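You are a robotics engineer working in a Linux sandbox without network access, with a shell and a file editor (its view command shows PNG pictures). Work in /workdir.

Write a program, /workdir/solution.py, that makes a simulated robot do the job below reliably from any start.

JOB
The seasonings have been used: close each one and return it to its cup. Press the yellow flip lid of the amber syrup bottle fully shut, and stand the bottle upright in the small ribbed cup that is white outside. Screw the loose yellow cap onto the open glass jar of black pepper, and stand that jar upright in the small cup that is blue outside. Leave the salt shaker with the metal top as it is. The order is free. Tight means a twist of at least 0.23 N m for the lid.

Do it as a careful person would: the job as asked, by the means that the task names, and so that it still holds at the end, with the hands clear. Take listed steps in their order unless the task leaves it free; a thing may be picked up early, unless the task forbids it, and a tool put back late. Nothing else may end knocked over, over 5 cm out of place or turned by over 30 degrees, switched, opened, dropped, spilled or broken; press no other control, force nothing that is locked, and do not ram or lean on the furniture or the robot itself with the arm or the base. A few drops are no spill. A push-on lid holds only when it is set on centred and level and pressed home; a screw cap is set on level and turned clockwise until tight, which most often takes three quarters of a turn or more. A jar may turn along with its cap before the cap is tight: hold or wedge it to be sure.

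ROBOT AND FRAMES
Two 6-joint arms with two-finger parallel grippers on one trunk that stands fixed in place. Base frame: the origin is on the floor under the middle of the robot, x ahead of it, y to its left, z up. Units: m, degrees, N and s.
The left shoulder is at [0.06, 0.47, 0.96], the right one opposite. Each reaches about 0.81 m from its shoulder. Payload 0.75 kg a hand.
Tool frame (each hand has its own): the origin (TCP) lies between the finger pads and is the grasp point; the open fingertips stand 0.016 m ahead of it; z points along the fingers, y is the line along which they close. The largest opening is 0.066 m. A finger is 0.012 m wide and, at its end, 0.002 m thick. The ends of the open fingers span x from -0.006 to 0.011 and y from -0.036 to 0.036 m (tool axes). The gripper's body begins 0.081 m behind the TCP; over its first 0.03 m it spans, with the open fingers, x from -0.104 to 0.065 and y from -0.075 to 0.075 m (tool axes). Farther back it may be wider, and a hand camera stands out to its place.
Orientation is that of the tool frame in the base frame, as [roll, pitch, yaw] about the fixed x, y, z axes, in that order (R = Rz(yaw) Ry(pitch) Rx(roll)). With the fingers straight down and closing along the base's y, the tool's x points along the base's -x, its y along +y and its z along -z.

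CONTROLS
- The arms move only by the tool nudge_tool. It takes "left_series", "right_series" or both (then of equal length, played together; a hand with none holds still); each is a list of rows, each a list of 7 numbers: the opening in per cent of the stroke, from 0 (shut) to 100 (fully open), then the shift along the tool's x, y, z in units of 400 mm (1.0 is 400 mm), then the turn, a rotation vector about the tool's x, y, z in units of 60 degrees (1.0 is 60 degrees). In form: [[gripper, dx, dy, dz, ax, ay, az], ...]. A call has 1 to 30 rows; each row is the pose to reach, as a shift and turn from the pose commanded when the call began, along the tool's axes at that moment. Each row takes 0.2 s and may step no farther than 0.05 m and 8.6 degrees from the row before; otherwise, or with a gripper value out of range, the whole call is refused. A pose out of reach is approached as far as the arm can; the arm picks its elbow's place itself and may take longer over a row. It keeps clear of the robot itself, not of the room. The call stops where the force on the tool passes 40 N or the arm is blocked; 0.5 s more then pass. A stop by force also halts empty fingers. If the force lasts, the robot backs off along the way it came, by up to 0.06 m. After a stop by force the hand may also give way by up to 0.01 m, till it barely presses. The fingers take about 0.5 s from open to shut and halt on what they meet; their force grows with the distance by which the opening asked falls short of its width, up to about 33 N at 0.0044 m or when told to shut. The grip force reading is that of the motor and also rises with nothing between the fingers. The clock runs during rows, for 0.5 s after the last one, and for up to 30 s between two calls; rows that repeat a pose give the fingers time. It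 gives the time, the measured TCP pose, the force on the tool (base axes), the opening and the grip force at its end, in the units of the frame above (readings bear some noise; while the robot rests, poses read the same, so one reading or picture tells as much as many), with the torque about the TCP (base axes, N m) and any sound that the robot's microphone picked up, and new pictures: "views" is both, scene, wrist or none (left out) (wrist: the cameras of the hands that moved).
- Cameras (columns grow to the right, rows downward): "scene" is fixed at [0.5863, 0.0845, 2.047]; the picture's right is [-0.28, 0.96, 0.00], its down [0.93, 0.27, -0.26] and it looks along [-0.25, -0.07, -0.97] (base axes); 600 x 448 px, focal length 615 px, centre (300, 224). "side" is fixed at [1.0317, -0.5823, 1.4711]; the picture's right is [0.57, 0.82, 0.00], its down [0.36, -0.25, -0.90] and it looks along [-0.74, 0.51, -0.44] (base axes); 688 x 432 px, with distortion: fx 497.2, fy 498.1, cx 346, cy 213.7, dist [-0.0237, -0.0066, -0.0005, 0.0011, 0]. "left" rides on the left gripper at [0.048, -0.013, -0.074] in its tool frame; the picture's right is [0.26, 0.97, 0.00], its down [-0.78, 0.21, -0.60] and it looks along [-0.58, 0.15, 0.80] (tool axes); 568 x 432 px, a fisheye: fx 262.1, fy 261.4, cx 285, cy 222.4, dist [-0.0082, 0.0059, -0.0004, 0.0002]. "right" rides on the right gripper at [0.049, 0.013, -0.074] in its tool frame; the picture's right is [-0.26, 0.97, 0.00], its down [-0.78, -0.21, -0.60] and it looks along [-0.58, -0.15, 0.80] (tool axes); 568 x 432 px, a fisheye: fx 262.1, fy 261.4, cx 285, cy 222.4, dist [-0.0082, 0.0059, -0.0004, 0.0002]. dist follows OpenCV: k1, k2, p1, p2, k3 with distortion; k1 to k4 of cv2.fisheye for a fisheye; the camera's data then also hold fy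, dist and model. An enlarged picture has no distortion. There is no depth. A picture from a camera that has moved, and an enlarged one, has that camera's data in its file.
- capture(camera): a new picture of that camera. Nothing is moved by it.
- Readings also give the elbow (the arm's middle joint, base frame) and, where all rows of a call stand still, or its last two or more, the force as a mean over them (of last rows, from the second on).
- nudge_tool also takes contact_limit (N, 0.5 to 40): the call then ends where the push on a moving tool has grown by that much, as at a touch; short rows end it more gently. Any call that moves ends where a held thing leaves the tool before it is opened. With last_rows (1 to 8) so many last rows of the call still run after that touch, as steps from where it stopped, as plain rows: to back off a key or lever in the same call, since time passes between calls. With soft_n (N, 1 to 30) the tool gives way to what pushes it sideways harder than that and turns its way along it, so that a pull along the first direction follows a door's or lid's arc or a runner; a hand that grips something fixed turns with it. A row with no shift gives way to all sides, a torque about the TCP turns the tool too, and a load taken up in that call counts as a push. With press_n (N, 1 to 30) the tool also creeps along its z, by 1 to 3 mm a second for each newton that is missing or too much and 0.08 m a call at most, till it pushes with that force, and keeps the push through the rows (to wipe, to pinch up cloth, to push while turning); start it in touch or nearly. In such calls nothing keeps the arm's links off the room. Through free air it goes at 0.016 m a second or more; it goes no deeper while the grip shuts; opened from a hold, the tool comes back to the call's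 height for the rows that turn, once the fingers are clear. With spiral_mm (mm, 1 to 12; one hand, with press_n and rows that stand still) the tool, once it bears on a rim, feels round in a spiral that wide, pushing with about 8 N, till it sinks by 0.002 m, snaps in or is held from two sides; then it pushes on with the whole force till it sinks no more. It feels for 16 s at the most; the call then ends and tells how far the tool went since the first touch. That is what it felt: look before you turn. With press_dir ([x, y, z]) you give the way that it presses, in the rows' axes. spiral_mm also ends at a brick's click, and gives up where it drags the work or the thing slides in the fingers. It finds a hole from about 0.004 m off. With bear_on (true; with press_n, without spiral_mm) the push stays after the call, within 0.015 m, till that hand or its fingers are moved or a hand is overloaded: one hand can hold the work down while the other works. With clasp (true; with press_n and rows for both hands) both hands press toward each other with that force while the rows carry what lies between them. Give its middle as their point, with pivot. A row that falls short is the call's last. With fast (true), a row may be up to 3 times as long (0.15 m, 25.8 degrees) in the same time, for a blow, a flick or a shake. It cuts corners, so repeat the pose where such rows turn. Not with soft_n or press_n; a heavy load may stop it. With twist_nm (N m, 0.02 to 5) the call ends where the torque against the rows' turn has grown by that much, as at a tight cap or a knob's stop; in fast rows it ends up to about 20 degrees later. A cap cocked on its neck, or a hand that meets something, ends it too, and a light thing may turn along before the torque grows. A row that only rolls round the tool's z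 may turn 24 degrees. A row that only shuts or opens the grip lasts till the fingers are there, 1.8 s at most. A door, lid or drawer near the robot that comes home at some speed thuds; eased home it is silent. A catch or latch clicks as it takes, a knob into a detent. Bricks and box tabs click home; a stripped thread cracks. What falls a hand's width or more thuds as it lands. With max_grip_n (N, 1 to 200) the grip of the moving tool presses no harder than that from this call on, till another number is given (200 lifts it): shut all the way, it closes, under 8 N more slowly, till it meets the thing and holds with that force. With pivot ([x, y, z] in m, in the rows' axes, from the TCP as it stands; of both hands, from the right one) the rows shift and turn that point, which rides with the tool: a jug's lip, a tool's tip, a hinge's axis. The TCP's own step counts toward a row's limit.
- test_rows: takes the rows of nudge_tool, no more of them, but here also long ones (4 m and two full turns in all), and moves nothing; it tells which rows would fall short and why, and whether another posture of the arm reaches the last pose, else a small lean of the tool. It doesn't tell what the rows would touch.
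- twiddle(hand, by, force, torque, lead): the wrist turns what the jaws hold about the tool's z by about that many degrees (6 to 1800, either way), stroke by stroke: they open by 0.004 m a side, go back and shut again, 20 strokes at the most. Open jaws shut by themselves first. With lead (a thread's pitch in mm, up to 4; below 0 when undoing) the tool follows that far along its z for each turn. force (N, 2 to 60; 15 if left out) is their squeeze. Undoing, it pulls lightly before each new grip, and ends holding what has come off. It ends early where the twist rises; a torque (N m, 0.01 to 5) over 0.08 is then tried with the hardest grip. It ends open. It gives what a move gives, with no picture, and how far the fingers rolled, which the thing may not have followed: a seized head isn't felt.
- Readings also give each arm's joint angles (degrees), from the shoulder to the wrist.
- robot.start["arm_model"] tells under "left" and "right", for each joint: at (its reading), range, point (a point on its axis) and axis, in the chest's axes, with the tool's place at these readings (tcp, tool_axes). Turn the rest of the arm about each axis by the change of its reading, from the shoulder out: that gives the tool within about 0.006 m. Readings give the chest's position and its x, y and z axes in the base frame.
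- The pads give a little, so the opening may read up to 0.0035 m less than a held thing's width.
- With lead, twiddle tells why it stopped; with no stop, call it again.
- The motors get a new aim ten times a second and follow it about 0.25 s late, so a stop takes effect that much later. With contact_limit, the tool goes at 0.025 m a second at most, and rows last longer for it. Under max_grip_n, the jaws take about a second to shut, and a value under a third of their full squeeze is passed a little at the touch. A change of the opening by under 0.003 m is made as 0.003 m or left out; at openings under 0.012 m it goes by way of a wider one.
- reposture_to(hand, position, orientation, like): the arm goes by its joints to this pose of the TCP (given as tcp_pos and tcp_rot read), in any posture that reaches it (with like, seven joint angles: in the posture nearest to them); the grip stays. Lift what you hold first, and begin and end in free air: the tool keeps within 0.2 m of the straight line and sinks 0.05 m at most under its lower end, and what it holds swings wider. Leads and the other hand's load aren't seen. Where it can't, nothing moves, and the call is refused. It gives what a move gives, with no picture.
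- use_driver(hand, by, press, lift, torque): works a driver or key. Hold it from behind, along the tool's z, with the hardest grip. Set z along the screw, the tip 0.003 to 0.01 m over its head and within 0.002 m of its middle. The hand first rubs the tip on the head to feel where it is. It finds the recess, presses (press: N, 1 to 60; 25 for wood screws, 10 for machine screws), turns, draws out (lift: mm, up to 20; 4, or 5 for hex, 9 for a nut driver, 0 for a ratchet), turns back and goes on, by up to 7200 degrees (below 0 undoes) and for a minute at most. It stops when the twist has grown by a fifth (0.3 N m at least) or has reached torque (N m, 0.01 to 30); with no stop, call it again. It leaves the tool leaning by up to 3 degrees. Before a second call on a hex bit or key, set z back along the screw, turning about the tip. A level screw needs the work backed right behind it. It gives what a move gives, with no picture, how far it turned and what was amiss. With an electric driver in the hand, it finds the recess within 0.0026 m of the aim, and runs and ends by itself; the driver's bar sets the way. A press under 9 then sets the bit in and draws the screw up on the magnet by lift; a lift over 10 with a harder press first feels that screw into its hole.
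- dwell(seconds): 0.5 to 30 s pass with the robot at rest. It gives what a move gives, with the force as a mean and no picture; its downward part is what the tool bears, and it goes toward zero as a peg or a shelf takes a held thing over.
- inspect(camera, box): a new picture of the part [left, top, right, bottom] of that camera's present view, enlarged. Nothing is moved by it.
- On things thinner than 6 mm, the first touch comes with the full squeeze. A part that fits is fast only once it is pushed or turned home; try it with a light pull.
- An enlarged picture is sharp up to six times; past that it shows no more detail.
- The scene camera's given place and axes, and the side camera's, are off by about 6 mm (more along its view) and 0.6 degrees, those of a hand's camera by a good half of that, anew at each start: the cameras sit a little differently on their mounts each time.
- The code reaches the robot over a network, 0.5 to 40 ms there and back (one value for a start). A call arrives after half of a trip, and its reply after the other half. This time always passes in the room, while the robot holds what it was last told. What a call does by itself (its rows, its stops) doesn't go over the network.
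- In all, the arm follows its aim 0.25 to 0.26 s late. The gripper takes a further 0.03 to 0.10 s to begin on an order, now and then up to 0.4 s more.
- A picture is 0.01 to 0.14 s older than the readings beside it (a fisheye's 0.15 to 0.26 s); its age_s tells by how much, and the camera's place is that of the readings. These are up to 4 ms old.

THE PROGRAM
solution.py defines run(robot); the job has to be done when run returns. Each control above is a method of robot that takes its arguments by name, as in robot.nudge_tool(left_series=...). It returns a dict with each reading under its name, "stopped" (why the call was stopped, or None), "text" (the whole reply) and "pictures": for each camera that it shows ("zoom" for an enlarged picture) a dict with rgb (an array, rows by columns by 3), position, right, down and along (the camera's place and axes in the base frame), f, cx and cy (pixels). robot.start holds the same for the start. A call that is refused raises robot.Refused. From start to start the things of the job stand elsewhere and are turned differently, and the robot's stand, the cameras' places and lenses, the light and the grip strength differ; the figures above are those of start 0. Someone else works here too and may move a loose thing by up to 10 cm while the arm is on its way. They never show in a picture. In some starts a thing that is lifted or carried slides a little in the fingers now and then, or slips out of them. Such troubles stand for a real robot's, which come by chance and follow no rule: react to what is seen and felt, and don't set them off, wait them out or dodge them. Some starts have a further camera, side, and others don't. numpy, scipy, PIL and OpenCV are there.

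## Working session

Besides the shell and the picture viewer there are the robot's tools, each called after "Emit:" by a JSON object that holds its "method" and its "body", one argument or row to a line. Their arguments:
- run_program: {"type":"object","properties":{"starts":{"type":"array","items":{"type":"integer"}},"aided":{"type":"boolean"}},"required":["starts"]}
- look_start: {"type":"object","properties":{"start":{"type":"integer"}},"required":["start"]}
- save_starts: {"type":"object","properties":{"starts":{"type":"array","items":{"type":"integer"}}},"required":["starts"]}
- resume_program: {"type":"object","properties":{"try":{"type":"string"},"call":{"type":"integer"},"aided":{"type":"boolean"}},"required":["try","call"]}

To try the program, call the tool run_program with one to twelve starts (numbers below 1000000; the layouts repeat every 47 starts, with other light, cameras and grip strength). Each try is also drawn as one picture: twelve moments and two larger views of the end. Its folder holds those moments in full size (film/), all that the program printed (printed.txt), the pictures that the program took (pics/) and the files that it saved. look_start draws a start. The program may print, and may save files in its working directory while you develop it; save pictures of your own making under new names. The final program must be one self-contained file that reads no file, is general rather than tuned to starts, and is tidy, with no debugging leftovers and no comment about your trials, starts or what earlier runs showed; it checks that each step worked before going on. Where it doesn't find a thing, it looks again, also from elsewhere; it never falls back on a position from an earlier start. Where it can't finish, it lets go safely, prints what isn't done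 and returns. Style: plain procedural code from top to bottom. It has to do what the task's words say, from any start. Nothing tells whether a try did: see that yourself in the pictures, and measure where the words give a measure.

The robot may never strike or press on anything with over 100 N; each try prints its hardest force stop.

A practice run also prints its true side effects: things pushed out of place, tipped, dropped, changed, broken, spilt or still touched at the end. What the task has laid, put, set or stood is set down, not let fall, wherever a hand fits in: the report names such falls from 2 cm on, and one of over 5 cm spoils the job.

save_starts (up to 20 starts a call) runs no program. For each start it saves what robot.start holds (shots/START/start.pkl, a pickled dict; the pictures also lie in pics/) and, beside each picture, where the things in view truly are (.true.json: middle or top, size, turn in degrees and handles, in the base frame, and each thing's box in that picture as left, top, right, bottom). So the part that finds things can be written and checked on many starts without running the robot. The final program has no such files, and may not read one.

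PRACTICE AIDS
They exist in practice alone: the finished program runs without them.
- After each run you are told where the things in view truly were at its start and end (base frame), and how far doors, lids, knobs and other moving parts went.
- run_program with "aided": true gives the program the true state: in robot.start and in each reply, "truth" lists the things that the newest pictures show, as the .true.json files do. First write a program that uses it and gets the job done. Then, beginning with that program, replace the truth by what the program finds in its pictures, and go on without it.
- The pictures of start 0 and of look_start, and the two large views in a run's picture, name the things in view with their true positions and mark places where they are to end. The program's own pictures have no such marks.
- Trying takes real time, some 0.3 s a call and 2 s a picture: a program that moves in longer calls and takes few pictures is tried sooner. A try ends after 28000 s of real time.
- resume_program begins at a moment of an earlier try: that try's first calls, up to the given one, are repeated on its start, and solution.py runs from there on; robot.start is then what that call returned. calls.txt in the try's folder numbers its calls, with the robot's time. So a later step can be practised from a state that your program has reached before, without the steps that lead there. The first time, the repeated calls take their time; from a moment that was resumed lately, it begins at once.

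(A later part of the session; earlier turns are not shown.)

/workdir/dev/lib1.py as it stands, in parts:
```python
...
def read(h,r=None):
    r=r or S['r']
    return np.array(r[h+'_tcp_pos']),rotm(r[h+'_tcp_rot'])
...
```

View /workdir/dev/a.png

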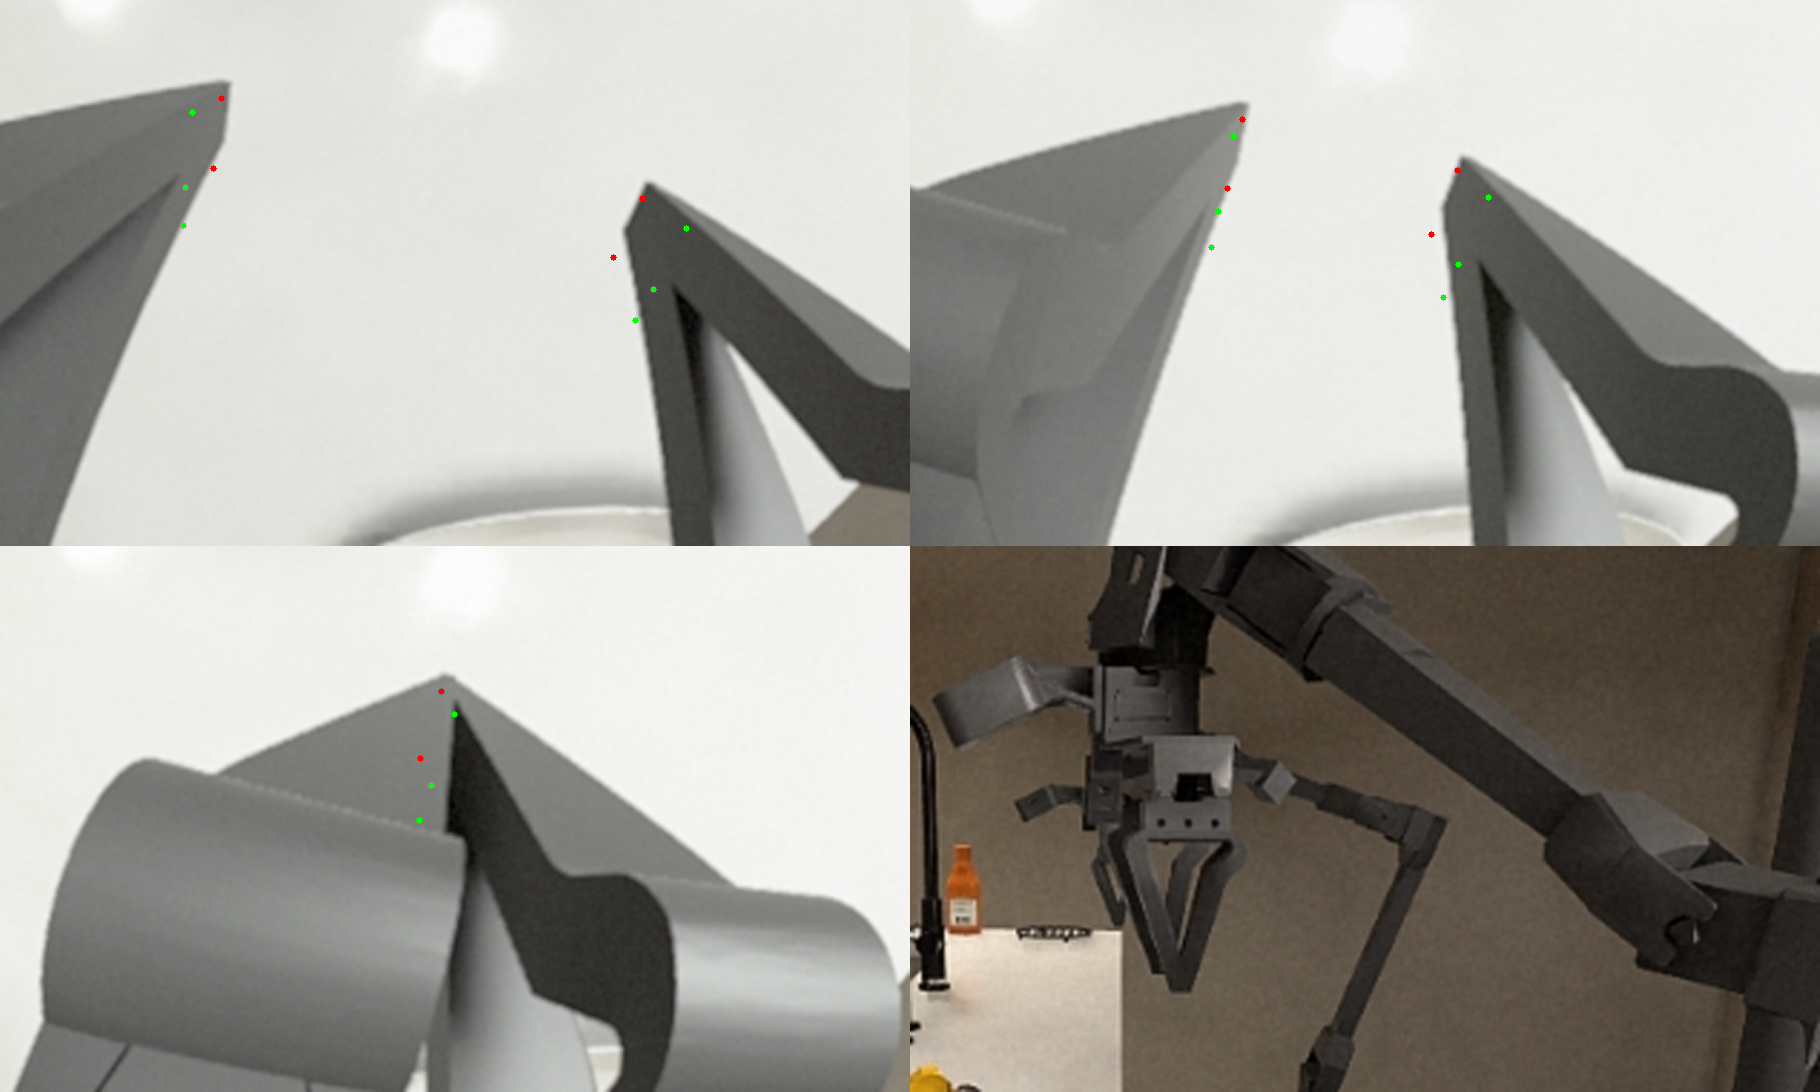

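```bash
mkdir -p /workdir/src; cd /workdir; cat > src/a_model.py <<'E'
"""Shut the syrup bottle, cap the pepper jar, and stand each in its cup.

One Kalman filter holds the poses of the things together with the errors of the arms and cameras;
it is fed with the outlines of the things in every picture. The arms are steered in the true poses
that the filter gives, and every step is checked in a picture or by feel before the next begins.
"""
import cv2
import numpy as np
from scipy.spatial.transform import Rotation

DEG = np.pi / 180
UP = np.array([0.0, 0.0, 1.0])
SIDE = {'left': 1, 'right': -1}
OTHER = {'left': 'right', 'right': 'left'}
COUNTER = 0.915
STROKE = 0.066

world = {}


# ---------------------------------------------------------------- geometry

def turn(axis, angle):
    """Rotation about the x, y or z axis (0, 1, 2)."""
    matrix = np.eye(3)
    i, j = (axis + 1) % 3, (axis + 2) % 3
    matrix[i, i] = matrix[j, j] = np.cos(angle)
    matrix[j, i] = np.sin(angle)
    matrix[i, j] = -matrix[j, i]
    return matrix


def frame(position=(0, 0, 0), rotation=None):
    pose = np.eye(4)
    pose[:3, 3] = position
    if rotation is not None:
        pose[:3, :3] = rotation
    return pose


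def twist(vector):
    """The pose given by a shift and a rotation vector."""
    return frame(vector[:3], cv2.Rodrigues(np.array(vector[3:], float))[0])


def untwist(pose):
    return np.r_[pose[:3, 3], Rotation.from_matrix(pose[:3, :3]).as_rotvec()]


def inverse(pose):
    return frame(-pose[:3, :3].T @ pose[:3, 3], pose[:3, :3].T)


def apply(pose, points):
    return np.asarray(points) @ pose[:3, :3].T + pose[:3, 3]


def shifted(pose, shift):
    return frame(pose[:3, 3] + shift, pose[:3, :3])


def unit(vectors):
    return vectors / (np.linalg.norm(vectors, axis=-1, keepdims=True) + 1e-12)


def wrap(angle):
    return (angle + np.pi) % (2 * np.pi) - np.pi


def ramp(value, zero, one):
    return np.clip((value - zero) / (one - zero), 0, 1)


# ---------------------------------------------------------------- shapes

def rings(*sections, centre=(0, 0)):
    """Points of a convex solid from sections (height, radius[, other radius, squareness]) in mm."""
    angle = np.arange(40) * np.pi / 20
    round_ = np.c_[np.cos(angle), np.sin(angle)]
    points = []
    for height, radius, *rest in sections:
        other, squareness = rest or (radius, 2)
        flat = np.sign(round_) * abs(round_) ** (2 / squareness) * (radius, other) + centre
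        points.append(np.c_[flat, np.full(len(flat), height)])
    return np.vstack(points) / 1000


def wedge(sign, *sections):
    """Points of a finger piece from sections (z, x from, x to, thickness) in mm."""
    return np.array([(x, sign * y, z) for z, low, high, thick in sections
                     for x in (low, high) for y in (0, thick)]) / 1000


CUP = rings((0, 41.5), (3, 43), (38, 44.3), (43, 45), (45, 44.5), (46, 43))
CUP_MOUTH = rings((44.5, 40.5))
FINGER = ((16, -4.5, 4.5, 2), (-30, -19, 19, 16))
FINGER_ROOT = ((-22, -20, 26, 22), (-36, -25, 32, 30), (-62, -27, 28, 40))

# Each thing: its convex parts with the colour that each shows, and the radius and height that it takes up.
PARTS = {
    'bottle': [(rings((0, 32, 19, 2.6), (5, 36, 23, 2.6), (100, 36, 23, 2.6), (110, 34.5, 22.5, 2.6), (152, 16)), 'gold'),
               (rings((153, 19), (165, 19)), 'gold')],
    'lid': [(rings((0, 19), (8, 19), (9.5, 17.5), centre=(0, -19.5)), 'gold')],
    'blue cup': [(CUP, 'blue')],
    'cap': [(rings((0, 19.3), (16, 19.2), (18, 17.8)), 'gold')],
    'jar': [(rings((0, 19.5), (3, 21.5), (71, 21.5), (78, 18)), 'pepper'), (rings((80, 17), (99, 17)), None)],
    'white cup': [(CUP, None), (CUP_MOUTH, None)],
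    'shaker': [(rings((0, 19), (4, 21), (62, 17.5), (76, 16.3), (84, 11), (88, 3)), 'metal')],
}
PARTS['blue cup'].append((CUP_MOUTH, None))
HINGE = np.array([0, 0.019, 0.167])


# ---------------------------------------------------------------- arms

SIGNS = {hand: np.array([-side, 1, 1, -side, 1, -side]) for hand, side in SIDE.items()}
UPPER_ARM = np.array([0.06, 0, 0.3])
FOREARM, WRIST = 0.3, 0.2
LIMITS = np.array([[-170, -100, 16, -170, -101, -172], [170, 67, 174, 170, 122, 172]]) * DEG


def shoulder(hand):
    return np.array([0.06, 0.47 * SIDE[hand], 0.96])


def forward(hand, joints):
    """The tool's pose at these six joint angles."""
    waist = turn(2, joints[0])
    forearm = waist @ turn(1, joints[1] + joints[2])
    tool = forearm @ turn(2, joints[3]) @ turn(1, joints[4]) @ turn(2, joints[5])
    wrist = shoulder(hand) + waist @ turn(1, joints[1]) @ UPPER_ARM + FOREARM * forearm[:, 2]
    return frame(wrist + WRIST * tool[:, 2], tool)


def backward(hand, pose, near=np.zeros(6)):
    """The joint angles for a tool pose, with the wrist nearest to the given ones; None out of reach."""
    wrist = pose[:3, 3] - WRIST * pose[:3, 2] - shoulder(hand)
    upper, offset = np.linalg.norm(UPPER_ARM), np.arctan2(UPPER_ARM[0], UPPER_ARM[2])
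    cosine = (wrist @ wrist - upper ** 2 - FOREARM ** 2) / (2 * upper * FOREARM)
    if abs(cosine) > 1:
        return None
    elbow = np.arccos(cosine)
    lean = np.arctan2(np.hypot(*wrist[:2]), wrist[2]) - np.arctan2(FOREARM * np.sin(elbow), upper + FOREARM * cosine)
    waist = np.arctan2(wrist[1], wrist[0])
    rest = (turn(2, waist) @ turn(1, lean + elbow)).T @ pose[:3, :3]
    roll = near[3] + wrap(2 * (np.arctan2(rest[1, 2], rest[0, 2]) - near[3])) / 2
    rest = turn(2, -roll) @ rest
    spin = near[5] + wrap(np.arctan2(rest[1, 0], rest[1, 1]) - near[5])
    return np.array([waist, lean - offset, elbow + offset, roll, np.arctan2(rest[0, 2], rest[2, 2]), spin])


def read_pose(reading, hand):
    return frame(reading[hand + '_tcp_pos'], Rotation.from_euler('xyz', reading[hand + '_tcp_rot'], degrees=True).as_matrix())


def read_joints(reading, hand):
    return np.delete(reading[hand + '_joint angles'], 2) * DEG * SIGNS[hand]


def hand_balls():
    """Balls (x, y, z, radius, share of the opening in y) that cover a hand, in its tool frame."""
    finger = [(0, 3, 11, 6), (0, 6, 0, 10), (0, 9, -14, 15), (-9, 14, -34, 19), (12, 14, -34, 19), (0, 22, -56, 27)]
    body = [(0, -52, -80, 27), (0, -18, -80, 27), (0, 18, -80, 27), (0, 52, -80, 27), (48, -8, -76, 18), (48, 8, -76, 18),
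            (-82, 0, -110, 30), (-45, 0, -112, 24), (-12, 0, -115, 36), (-8, 0, -155, 38), (0, 0, -200, 40)]
    balls = [(x, sign * y, z, r, sign * 500) for x, y, z, r in finger for sign in (1, -1)]
    return np.array(balls + [(*ball, 0) for ball in body]) / 1000


HAND_BALLS = hand_balls()


def arm_balls(hand, joints, opening):
    """Centres and radii of balls that cover the hand and its arm at these true joint angles."""
    tool = forward(hand, joints)
    centres = apply(tool, HAND_BALLS[:, :3] + np.outer(HAND_BALLS[:, 4] * opening, (0, 1, 0)))
    elbow = shoulder(hand) + turn(2, joints[0]) @ turn(1, joints[1]) @ UPPER_ARM
    links = np.r_[np.linspace(centres[-1], elbow, 7)[1:], np.linspace(elbow, shoulder(hand), 5)[1:]]
    return np.r_[centres, links], np.r_[HAND_BALLS[:, 3], np.full(len(links), 0.042)]


# ---------------------------------------------------------------- the filter's state

def spread(metres, degrees):
    return np.r_[np.broadcast_to(metres, 3), np.broadcast_to(degrees, 3) * DEG]


# Blocks of six numbers each: the errors of cameras and arms, and the poses of the things.
ERRORS = {
    'scene': spread(0.008, 0.7), 'side': spread(0.008, 0.7), 'shot': spread(0.0006, 0.12),
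    'left': spread(0.003, 0.35), 'left joints': np.array([1.5, 1.2, 1.2, 3.5, 2.5, 3.5]) * DEG, 'left foot': spread(0.005, 0.1),
    'right': spread(0.003, 0.35), 'right joints': np.array([1.5, 1.2, 1.2, 3.5, 2.5, 3.5]) * DEG, 'right foot': spread(0.005, 0.1),
}
BLOCK = {name: slice(6 * i, 6 * i + 6) for i, name in enumerate([*ERRORS, *PARTS, 'edge'])}


def begin(robot):
    start = robot.start
    world.update(robot=robot, reading=start, things={}, mount={}, x=np.zeros(6 * len(BLOCK)), P=np.eye(6 * len(BLOCK)))
    for name, sigma in ERRORS.items():
        reset_block(name, sigma)
    for hand in SIDE:
        world['mount'][hand] = inverse(read_pose(start, hand)) @ camera_frame(start['pictures'][hand])


def reset_block(name, sigma):
    block = BLOCK[name]
    world['x'][block] = 0
    world['P'][block, :] = 0
    world['P'][:, block] = 0
    world['P'][block, block] = np.diag(np.square(sigma) + 1e-12)


def loosen(name, sigma):
    world['P'][BLOCK[name], BLOCK[name]] += np.diag(np.square(sigma))


def put_thing(name, pose, sigma, parent=None):
    """Enter a thing at a pose: in the room, or relative to the hand or thing that carries it."""
    world['things'][name] = {'base': pose, 'parent': parent}
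    reset_block(name, sigma)


def arm_state(hand):
    reading = world['reading']
    return read_pose(reading, hand), read_joints(reading, hand), reading[hand + '_gripper_width']


def pose_of(name, x=None, arms=None):
    """The true pose of a thing or of a hand's tool."""
    x = world['x'] if x is None else x
    if name in SIDE:
        pose, joints, _ = arms[name] if arms else arm_state(name)
        foot = frame(shoulder(name)) @ twist(x[BLOCK[name + ' foot']]) @ frame(-shoulder(name))
        return foot @ forward(name, joints + x[BLOCK[name + ' joints']]) @ inverse(forward(name, joints)) @ pose
    thing = world['things'][name]
    pose = thing['base'] @ twist(x[BLOCK[name]])
    return pose_of(thing['parent'], x, arms) @ pose if thing['parent'] else pose


def place_of(name):
    return pose_of(name)[:3, 3]


def lineage(name):
    """The thing and all that carry it."""
    parent = world['things'][name]['parent'] if name in world['things'] else None
    return [name] + (lineage(parent) if parent else [])
E
cat > src/b_vision.py <<'E'


# ---------------------------------------------------------------- pictures

def camera_frame(picture):
    return frame(picture['position'], np.c_[picture['right'], picture['down'], picture['along']])


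def camera_pose(view, x):
    name = view['camera']
    given = pose_of(name, x, view['arms']) @ twist(x[BLOCK['shot']]) @ world['mount'][name] if name in SIDE else view['frame']
    return given @ twist(x[BLOCK[name]])


def pixels(view, points):
    """Where points given in the camera's axes fall in the picture."""
    k = view.get('dist')
    if view.get('model') == 'fisheye':
        off = np.hypot(points[..., 0], points[..., 1]) + 1e-9
        angle = np.arctan2(off, points[..., 2])
        square = np.minimum(angle * angle, 3)
        scale = angle * (1 + square * (k[0] + square * (k[1] + square * (k[2] + square * k[3])))) / off
        u, v = points[..., 0] * scale, points[..., 1] * scale
    else:
        depth = np.maximum(points[..., 2], 1e-3)
        u, v = points[..., 0] / depth, points[..., 1] / depth
        if k is not None:
            square = np.minimum(u * u + v * v, 2)
            scale = 1 + square * (k[0] + square * (k[1] + square * k[4]))
            u, v = (u * scale + 2 * k[2] * u * v + k[3] * (square + 2 * u * u),
                    v * scale + 2 * k[3] * u * v + k[2] * (square + 2 * v * v))
    return np.stack([view['cx'] + view['f'] * u, view['cy'] + view.get('fy', view['f']) * v], -1)


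def make_view(camera, picture):
    """A picture with its edges, its colours and the arms' state when it was taken."""
    view = dict(picture, camera=camera, frame=camera_frame(picture), arms={hand: arm_state(hand) for hand in SIDE})
    if camera in SIDE and picture.get('model') == 'fisheye':
        view['arms'][camera] = (view['frame'] @ inverse(world['mount'][camera]), *view['arms'][camera][1:])
    image = cv2.GaussianBlur(picture['rgb'].astype(np.float32) / 255, (0, 0), 0.7)
    grey = image[::4, ::4].reshape(-1, 3)
    grey = grey[grey.min(1) >= 0.75 * grey.max(1)]
    white = np.median(grey[grey.sum(1) >= np.percentile(grey.sum(1), 75)], axis=0) + 1e-3
    image = np.clip(image / white * 0.85, 0, 1).astype(np.float32)
    lab = cv2.cvtColor(image, cv2.COLOR_RGB2Lab) * np.float32([0.8, 1.2, 1.2])
    view['slopes'] = cv2.Sobel(lab, cv2.CV_32F, 1, 0) / 8, cv2.Sobel(lab, cv2.CV_32F, 0, 1) / 8
    xx, xy, yy = (np.einsum('ijk,ijk->ij', view['slopes'][a], view['slopes'][b]) for a, b in ((0, 0), (0, 1), (1, 1)))
    strength = np.sqrt(np.hypot(xx - yy, 2 * xy))
    strength = strength ** 2 / (strength ** 2 + 1.0 ** 2)
    direction = np.arctan2(2 * xy, xx - yy)
    layers = [strength * ramp(np.cos(direction - k * np.pi / 8), 0.6, 0.95) for k in range(16)]
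    view['edges'] = np.stack([cv2.GaussianBlur(layer.astype(np.float32), (0, 0), 0.8) for layer in layers])
    hue, saturation, value = cv2.split(cv2.cvtColor(image, cv2.COLOR_RGB2HSV))
    view['gold'] = ramp(hue, 28, 35) * ramp(hue, 75, 65) * ramp(saturation, 0.15, 0.45) * ramp(value, 0.12, 0.25)
    view['blue'] = ramp(abs(hue - 217), 32, 20) * ramp(saturation, 0.12, 0.35) * ramp(value, 0.1, 0.2)
    view['dark'] = ramp(value, 0.62, 0.35)
    view['pale'] = ramp(value, 0.3, 0.5) * ramp(saturation, 0.35, 0.2)
    view['rim'] = np.ones(value.shape, bool)
    rows, columns = np.indices(value.shape)
    inner = (slice(3, -3), slice(3, -3))
    view['rim'][inner] = (np.hypot(columns - view['cx'], rows - view['cy']) > 1.1 * view['f'])[inner] & (view.get('model') == 'fisheye')
    return view


def sample(image, places, *layer):
    column = np.clip(np.rint(places[..., 0]).astype(np.int32), 0, image.shape[-1] - 1)
    row = np.clip(np.rint(places[..., 1]).astype(np.int32), 0, image.shape[-2] - 1)
    return image[(*layer, row, column)]


def outline(view, points, count=None):
    """Points spread along the outline of a convex solid that is given in the camera's axes."""
    axis = unit(points.mean(0))
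    across = unit(np.cross(axis, (0.6, 0.8, 0.01)))
    flat = points @ np.c_[across, np.cross(axis, across)] / np.maximum(points @ axis, 1e-3)[:, None]
    hull = cv2.convexHull(np.float32(flat * 1000), returnPoints=False)[:, 0]
    hull = np.r_[hull, hull[0]]
    length = np.r_[0, np.cumsum(np.linalg.norm(np.diff(flat[hull], axis=0), axis=1))]
    count = count or int(np.clip(length[-1] * view['f'] / 3, 24, 120))
    stops = (np.arange(count) + 0.5) * length[-1] / count
    return np.stack([np.interp(stops, length, points[hull, i]) for i in range(3)], 1)


def normals_of(places):
    along = unit(np.roll(places, -1, 0) - np.roll(places, 1, 0))
    normals = np.c_[along[:, 1], -along[:, 0]]
    return normals * np.sign(np.sum(normals * (places - places.mean(0))))


def cover(view, depth, points, margin):
    """Enter a solid, given in the camera's axes, into a map of the nearest distances."""
    if points[:, 2].max() > 0:
        mask = np.zeros(depth.shape, np.uint8)
        border = np.int32(np.clip(np.rint(pixels(view, outline(view, points, 60))), -9999, 9999))
        cv2.fillPoly(mask, [border], 1)
        cv2.polylines(mask, [border], True, 1, margin)
        depth[mask > 0] = np.minimum(depth[mask > 0], np.linalg.norm(points, axis=1).min())


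def robot_depth(view, x):
    """How far from the camera the robot hides what lies behind it, pixel by pixel."""
    depth = np.where(view['rim'], 0, 9).astype(np.float32)
    to_camera = inverse(camera_pose(view, x))
    for hand, (_, joints, opening) in view['arms'].items():
        tool = to_camera @ pose_of(hand, x, view['arms'])
        for sign in (1, -1):
            for sections in (FINGER, FINGER_ROOT):
                cover(view, depth, apply(tool, wedge(sign, *sections) + (0, sign * opening / 2, 0)), 7)
        if hand != view['camera']:
            centres, radii = arm_balls(hand, joints + x[BLOCK[hand + ' joints']], opening)
            centres = apply(to_camera, centres)
            for centre, place, radius in list(zip(centres, pixels(view, centres), radii))[12:]:
                distance = np.linalg.norm(centre)
                if centre[2] > 0.3 * distance:
                    mask = cv2.circle(np.zeros(depth.shape, np.uint8), np.int32(place), int(view['f'] * radius / distance + 3), 1, -1)
                    depth[mask > 0] = np.minimum(depth[mask > 0], distance - radius)
    return depth


def hiding(view, x, names):
    """The nearest distances of the robot and of all things but these."""
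    depth = view['robot'].copy()
    to_camera = inverse(camera_pose(view, x))
    for name in world['things']:
        if name in PARTS and name not in names:
            pose = to_camera @ pose_of(name, x, view['arms'])
            for points, _ in PARTS[name]:
                cover(view, depth, apply(pose, points), 4)
    return depth


# ---------------------------------------------------------------- fitting outlines

def relative(view, x, name):
    return inverse(camera_pose(view, x)) @ pose_of(name, x, view['arms'])


def sensitivity(view, x, name):
    """How a thing shifts and turns in the camera's axes with each number of the state."""
    blocks = {view['camera'], 'shot'}
    for link in lineage(name) + [view['camera']] * (view['camera'] in SIDE):
        blocks |= {link + ' joints', link + ' foot'} if link in SIDE else {link}
    undo = inverse(relative(view, x, name))
    change = np.zeros((6, len(x)))
    for block in blocks:
        for i in range(BLOCK[block].start, BLOCK[block].stop):
            moved = x.copy()
            moved[i] += 1e-6
            step = relative(view, moved, name) @ undo
            change[:, i] = np.r_[step[:3, 3], step[2, 1], step[0, 2], step[1, 0]] / 1e-6
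    return change


def thing_marks(view, solids, count=None):
    """Outline points of solids (points in the camera's axes, colour) that do not hide each other."""
    borders = [outline(view, points, count) for points, _ in solids]
    places = [pixels(view, border) for border in borders]
    marks = []
    for i, (border, place) in enumerate(zip(borders, places)):
        keep = np.ones(len(border), bool)
        for j, (points, _) in enumerate(solids):
            if j != i and len(points) > len(CUP_MOUTH) and len(solids[i][0]) > len(CUP_MOUTH):
                behind = np.linalg.norm(border, axis=1) > np.linalg.norm(points, axis=1).min()
                polygon = np.float32(places[j])
                keep &= ~behind | np.array([cv2.pointPolygonTest(polygon, point, True) < -1.5 for point in place.tolist()])
        marks.append((border[keep], normals_of(place)[keep], np.full(keep.sum(), i)))
    return [np.concatenate(column) for column in zip(*marks)]


def marks_of(view, x, name):
    """The points of a thing's outline in the camera's axes, their normals in the picture, and their parts."""
    pose = relative(view, x, name)
    if name in SIDE:
        opening = view['arms'][name][2]
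        solids = [(apply(pose, wedge(sign, *FINGER) + (0, sign * opening / 2, 0)), None) for sign in (1, -1)]
        marks = [(border, normals_of(pixels(view, border)), np.zeros(len(border), int))
                 for border in (outline(view, points, 160) for points, _ in solids)]
        points, normals, parts = (np.concatenate(column) for column in zip(*marks))
        keep = apply(inverse(pose), points)[:, 2] > -0.008
        return points[keep], normals[keep], parts[keep]
    if name == 'edge':
        points = apply(pose, np.outer(np.linspace(-0.55, 0.55, 111), (0, 1, 0)))
        along = unit(pixels(view, points + 0.001 * pose[:3, 1]) - pixels(view, points))
        return points, np.c_[along[:, 1], -along[:, 0]] * -1, np.zeros(len(points), int)
    return thing_marks(view, [(apply(pose, points), colour) for points, colour in PARTS[name]])


def pixel_slopes(view, points):
    """How points move in the picture as they shift and turn in the camera's axes: N x 2 x 6."""
    here = pixels(view, points)
    steps = [points + 1e-6 * axis for axis in np.eye(3)] + [points + 1e-6 * np.cross(axis, points) for axis in np.eye(3)]
    return np.stack([(pixels(view, step) - here) / 1e-6 for step in steps], 2)
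E
cat > dev/build.sh <<'E'
#!/bin/bash
cd /workdir; cat src/[a-z]_*.py > dev/sol.py
E
chmod +x dev/build.sh; dev/build.sh
cat > dev/fing.py <<'E'
# fit finger geometry
import sys,pickle,cv2
sys.path.insert(0,'dev')
import sol; from sol import *
from scipy.optimize import least_squares
np.set_printoptions(precision=2,suppress=True,linewidth=200)
class R: pass
groups=[]
for s in (0,6,24,47):
    L=pickle.load(open(f'runs/007_start{s}/log.pkl','rb'))
    for h in SIDE: groups.append((h,[r for t,r in L if t=='fing' and h in r['pictures'] and r[h+'_gripper_width']>0.02]))
for s in range(60):
    st=pickle.load(open(f'shots/{s}/start.pkl','rb'))
    for h in SIDE: groups.append((h,[st]))
# extract boundary points near the tips, as straight-line memberships
data=[]
for h,V in groups:
    G=[]
    for r in V:
        p=r['pictures'][h]; M=inverse(read_pose(r,h))@camera_frame(p); w=r[h+'_gripper_width']
        g=cv2.GaussianBlur(p['rgb'].astype(np.float32).mean(2),(0,0),0.6)
        for sg in(1,-1):
            tip=pixels(p,apply(inverse(M),[[0,sg*w/2,0.016]]))[0]
            x0,y0=int(tip[0])-90,int(tip[1])-60; c=g[y0:y0+150,x0:x0+180]
            big=cv2.resize(c,None,fx=4,fy=4,interpolation=cv2.INTER_CUBIC)
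            lo,hi=np.percentile(c,8),np.percentile(c,70)
            m=(big<(lo+hi)/2+5).astype(np.uint8)
            seed=pixels(p,apply(inverse(M),[[0.008,sg*(w/2+0.003),-0.008]]))[0]
            cs=[k[:,0] for k in cv2.findContours(m,cv2.RETR_EXTERNAL,cv2.CHAIN_APPROX_NONE)[0]]
            k=max(cs,key=lambda k:cv2.pointPolygonTest(k,(float((seed[0]-x0)*4),float((seed[1]-y0)*4)),True)+len(k)*0.02)
            uv=(k+0.5)/4-0.5+[x0,y0]; uv=uv[(k.min(1)>2)&(k[:,0]<716)&(k[:,1]<596)]
            d=np.linalg.norm(uv-tip,axis=1)
            if len(uv)<50: continue
            top=uv[np.argmin(d+0.5*uv[:,1])]
            uv=uv[np.linalg.norm(uv-top,axis=1)<48][::10]
            G.append(({k:v for k,v in p.items() if k!='rgb'},M,w,sg,uv))
    data.append(G)
def res(G,fp,m):
    out=[]
    for p,M,w,sg,uv in G:
        P=apply(inverse(M@twist(m)),wedge(sg,(16,fp[0],fp[1],fp[2]),(-30,fp[3],fp[4],fp[5]))+(0,sg*(w/2+fp[6]/1000),0))
        ax=unit(P.mean(0)); a=unit(np.cross(ax,(0.6,0.8,0.01))); fl=P@np.c_[a,np.cross(ax,a)]/(P@ax)[:,None]
        hl=cv2.convexHull(np.float32(fl*1000),returnPoints=False)[:,0]; Q=P[hl]
        n=unit(np.cross(Q,np.roll(Q,-1,0))); n*=-np.sign(n@ax)[:,None]
        d=(uv-[p['cx'],p['cy']])/[p['f'],p['fy']]; th=np.linalg.norm(d,axis=1); t=th/(1-0.0082*th**2+0.0059*th**4)
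        ray=np.c_[d/th[:,None]*np.sin(t)[:,None],np.cos(t)]
        out.append((ray@n.T).max(1)*262)
    return np.concatenate(out)
sg=spread(0.003,0.35); fp=np.array([-4.5,4.5,2,-19,19,16,0.]); ms=[np.zeros(6) for G in data]
for it in range(5):
    H=np.zeros((7,7)); b=np.zeros(7); rm=[]
    for i,G in enumerate(data):
        s=least_squares(lambda m:np.r_[res(G,fp,m)*0.7,m/sg],ms[i],loss='cauchy',f_scale=0.7,x_scale=sg,max_nfev=15); ms[i]=s.x
        r=res(G,fp,s.x); rm.append(np.median(abs(r)))
        if rm[-1]>(1.5 if it<2 else 0.35): continue
        z=np.r_[fp,s.x]; J=np.stack([(res(G,(z+e*1e-5)[:7],(z+e*1e-5)[7:])-r)/1e-5 for e in np.eye(13)],1); W=0.5/(1+(r/0.7)**2)
        A=J.T@(W[:,None]*J)+np.diag(np.r_[np.zeros(7),1/sg**2]); g=-J.T@(W*r)-np.r_[np.zeros(7),s.x/sg**2]
        K=A[:7,7:]@np.linalg.inv(A[7:,7:]); H+=A[:7,:7]-K@A[7:,:7]; b+=g[:7]-K@g[7:]
    fp=fp+np.linalg.solve(H+np.eye(7)*0.01,b); ok=np.array(rm)<0.35
    print(fp,np.sqrt(np.diag(np.linalg.inv(H+np.eye(7)*0.01))),np.median(rm),ok.sum())
M=np.array(ms)[ok]/sg; print(M.mean(0),M.std(0)); print(np.array(ms[:8])/spread(0.001,1))
E
time python3 dev/fing.py
```

```text
[ -1.45   8.15   1.61 -10.49  18.57  18.56  -0.03] [0.28 0.27 0.11 0.4  0.32 0.56 0.06] 0.464493365671235 23
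[ -1.47   8.25   1.33 -10.25  18.37  19.09   0.04] [0.28 0.28 0.1  0.29 0.33 0.59 0.06] 0.1708956663573869 116
[ -1.5    8.28   1.21 -10.16  18.47  18.6    0.08] [0.3  0.3  0.11 0.32 0.36 0.66 0.07] 0.15486317093163457 115
[ -1.49   8.32   1.15 -10.1   18.53  18.47   0.09] [0.3  0.29 0.12 0.31 0.35 0.64 0.06] 0.15331657946470176 115
[ -1.52   8.29   1.13 -10.11  18.51  18.42   0.1 ] [0.3  0.29 0.12 0.31 0.35 0.64 0.06] 0.1510366947839084 115
[-0.    0.23 -0.21  0.27  0.55 -0.22] [0.8  0.72 1.32 0.55 2.59 1.16]
[[ 0.91  2.29  1.86  0.74 -1.33 -1.07]
 [-3.23  0.44 -1.47  0.07  1.44  0.09]
 [ 1.86  1.52 -2.12  0.36 -1.12 -0.1 ]
 [ 0.29  2.42 -4.62  0.37  1.2   0.24]
 [ 3.26 -0.73  0.5   0.69 -0.09 -0.08]
 [-2.05 -0.79 -2.06  0.62  0.15 -0.02]
 [ 2.66 -1.07 -1.34  0.71 -0.04  0.07]
 [-1.39 -1.53 -2.82  0.19  0.13 -0.03]]
real	0m19.231s
user	0m18.813s
sys	0m0.578s
```

```bash
cd /workdir; python3 - <<'E'
s=open('dev/fing.py').read()
s=s.replace("wedge(sg,(16,fp[0],fp[1],fp[2]),(-30,fp[3],fp[4],fp[5]))+(0,sg*(w/2+fp[6]/1000),0))","corners(fp)*[1,sg,1]/1000+(0,sg*w/2,0))")
s=s.replace("def res(","""def corners(f): return np.array([(f[0],f[6],f[7]),(f[1],f[6],f[7]),(f[0],f[2],f[7]),(f[1],f[2],f[7]),(f[3],f[8],-30),(f[4],f[8],-30),(f[3]+3,f[5],-30),(f[9],f[5],-30)])
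def res(""")
s=s.replace("fp=np.array([-4.5,4.5,2,-19,19,16,0.])","fp=np.array([-1.5,8.3,1.5,-10,18.5,18,0.,16,0,18.5]); N=10")
s=s.replace("np.zeros((7,7))","np.zeros((N,N))").replace("np.zeros(7)","np.zeros(N)").replace(":7]",":N]").replace("[7:","[N:").replace(":7,",":N,").replace(",7:",",N:").replace("np.eye(13)","np.eye(N+6)").replace("np.eye(7)*0.01","np.eye(N)*0.1").replace("range(5)","range(7)")
s+="""
H=np.array([h for h,V in groups])[ok]
for h in SIDE: print(h,M[H==h].mean(0),M[H==h].std(0))
"""
open('dev/fing.py','w').write(s)
E
time python3 dev/fing.py
```

```text
[ -1.32   8.48   1.49 -15.25  18.5   21.71  -0.01  16.59   2.9   17.87] [0.29 0.28 0.13 0.41 3.16 0.6  0.07 0.34 0.16 0.33] 0.15687743078088257 113
[ -1.63   8.19   1.57 -16.73  18.5   22.34   0.06  16.87   3.67  17.55] [0.28 0.28 0.12 0.43 3.16 0.68 0.07 0.32 0.17 0.35] 0.12500340512947994 121
[ -1.66   8.17   1.58 -17.01  18.5   22.42   0.08  16.83   3.84  17.47] [0.29 0.28 0.13 0.44 3.16 0.72 0.07 0.33 0.17 0.36] 0.1186674459661137 122
[ -1.67   8.16   1.59 -17.07  18.5   22.43   0.09  16.84   3.88  17.46] [0.29 0.28 0.13 0.44 3.16 0.72 0.07 0.33 0.17 0.36] 0.11563228234772287 122
[ -1.67   8.16   1.59 -17.07  18.5   22.43   0.09  16.84   3.88  17.46] [0.29 0.28 0.13 0.44 3.16 0.72 0.07 0.33 0.17 0.36] 0.11569469747402156 122
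[ -1.67   8.16   1.59 -17.08  18.5   22.43   0.09  16.84   3.88  17.45] [0.29 0.28 0.13 0.44 3.16 0.72 0.07 0.33 0.17 0.36] 0.11561283744826804 122
[ -1.67   8.16   1.59 -17.08  18.5   22.44   0.09  16.84   3.88  17.45] [0.29 0.28 0.13 0.44 3.16 0.72 0.07 0.33 0.17 0.36] 0.11562385146233264 122
[ 0.08  0.01 -0.    0.02  0.12 -0.23] [0.75 0.72 1.32 0.2  0.45 0.78]
[[-1.17  1.44  2.38  0.47 -0.29 -0.81]
 [-0.52 -0.42 -0.83 -0.12  0.09 -0.17]
 [ 0.12  0.61 -1.6   0.09 -0.28  0.08]
 [ 2.66  1.44 -3.98  0.09  0.08 -0.02]
 [ 2.82 -1.91  0.99  0.24  0.08 -0.02]
 [-1.66 -1.98 -1.52  0.19  0.01 -0.09]
 [ 1.99 -2.35 -0.81  0.23  0.25  0.14]
 [-0.67 -2.39 -2.32 -0.04 -0.17 -0.15]]
left [ 0.11  0.11 -0.04  0.06  0.22 -0.55] [0.71 0.74 1.18 0.2  0.6  0.7 ]
right [ 0.06 -0.1   0.03 -0.03  0.03  0.07] [0.78 0.69 1.45 0.19 0.16 0.73]
real	0m21.234s
user	0m21.292s
sys	0m0.264s
```

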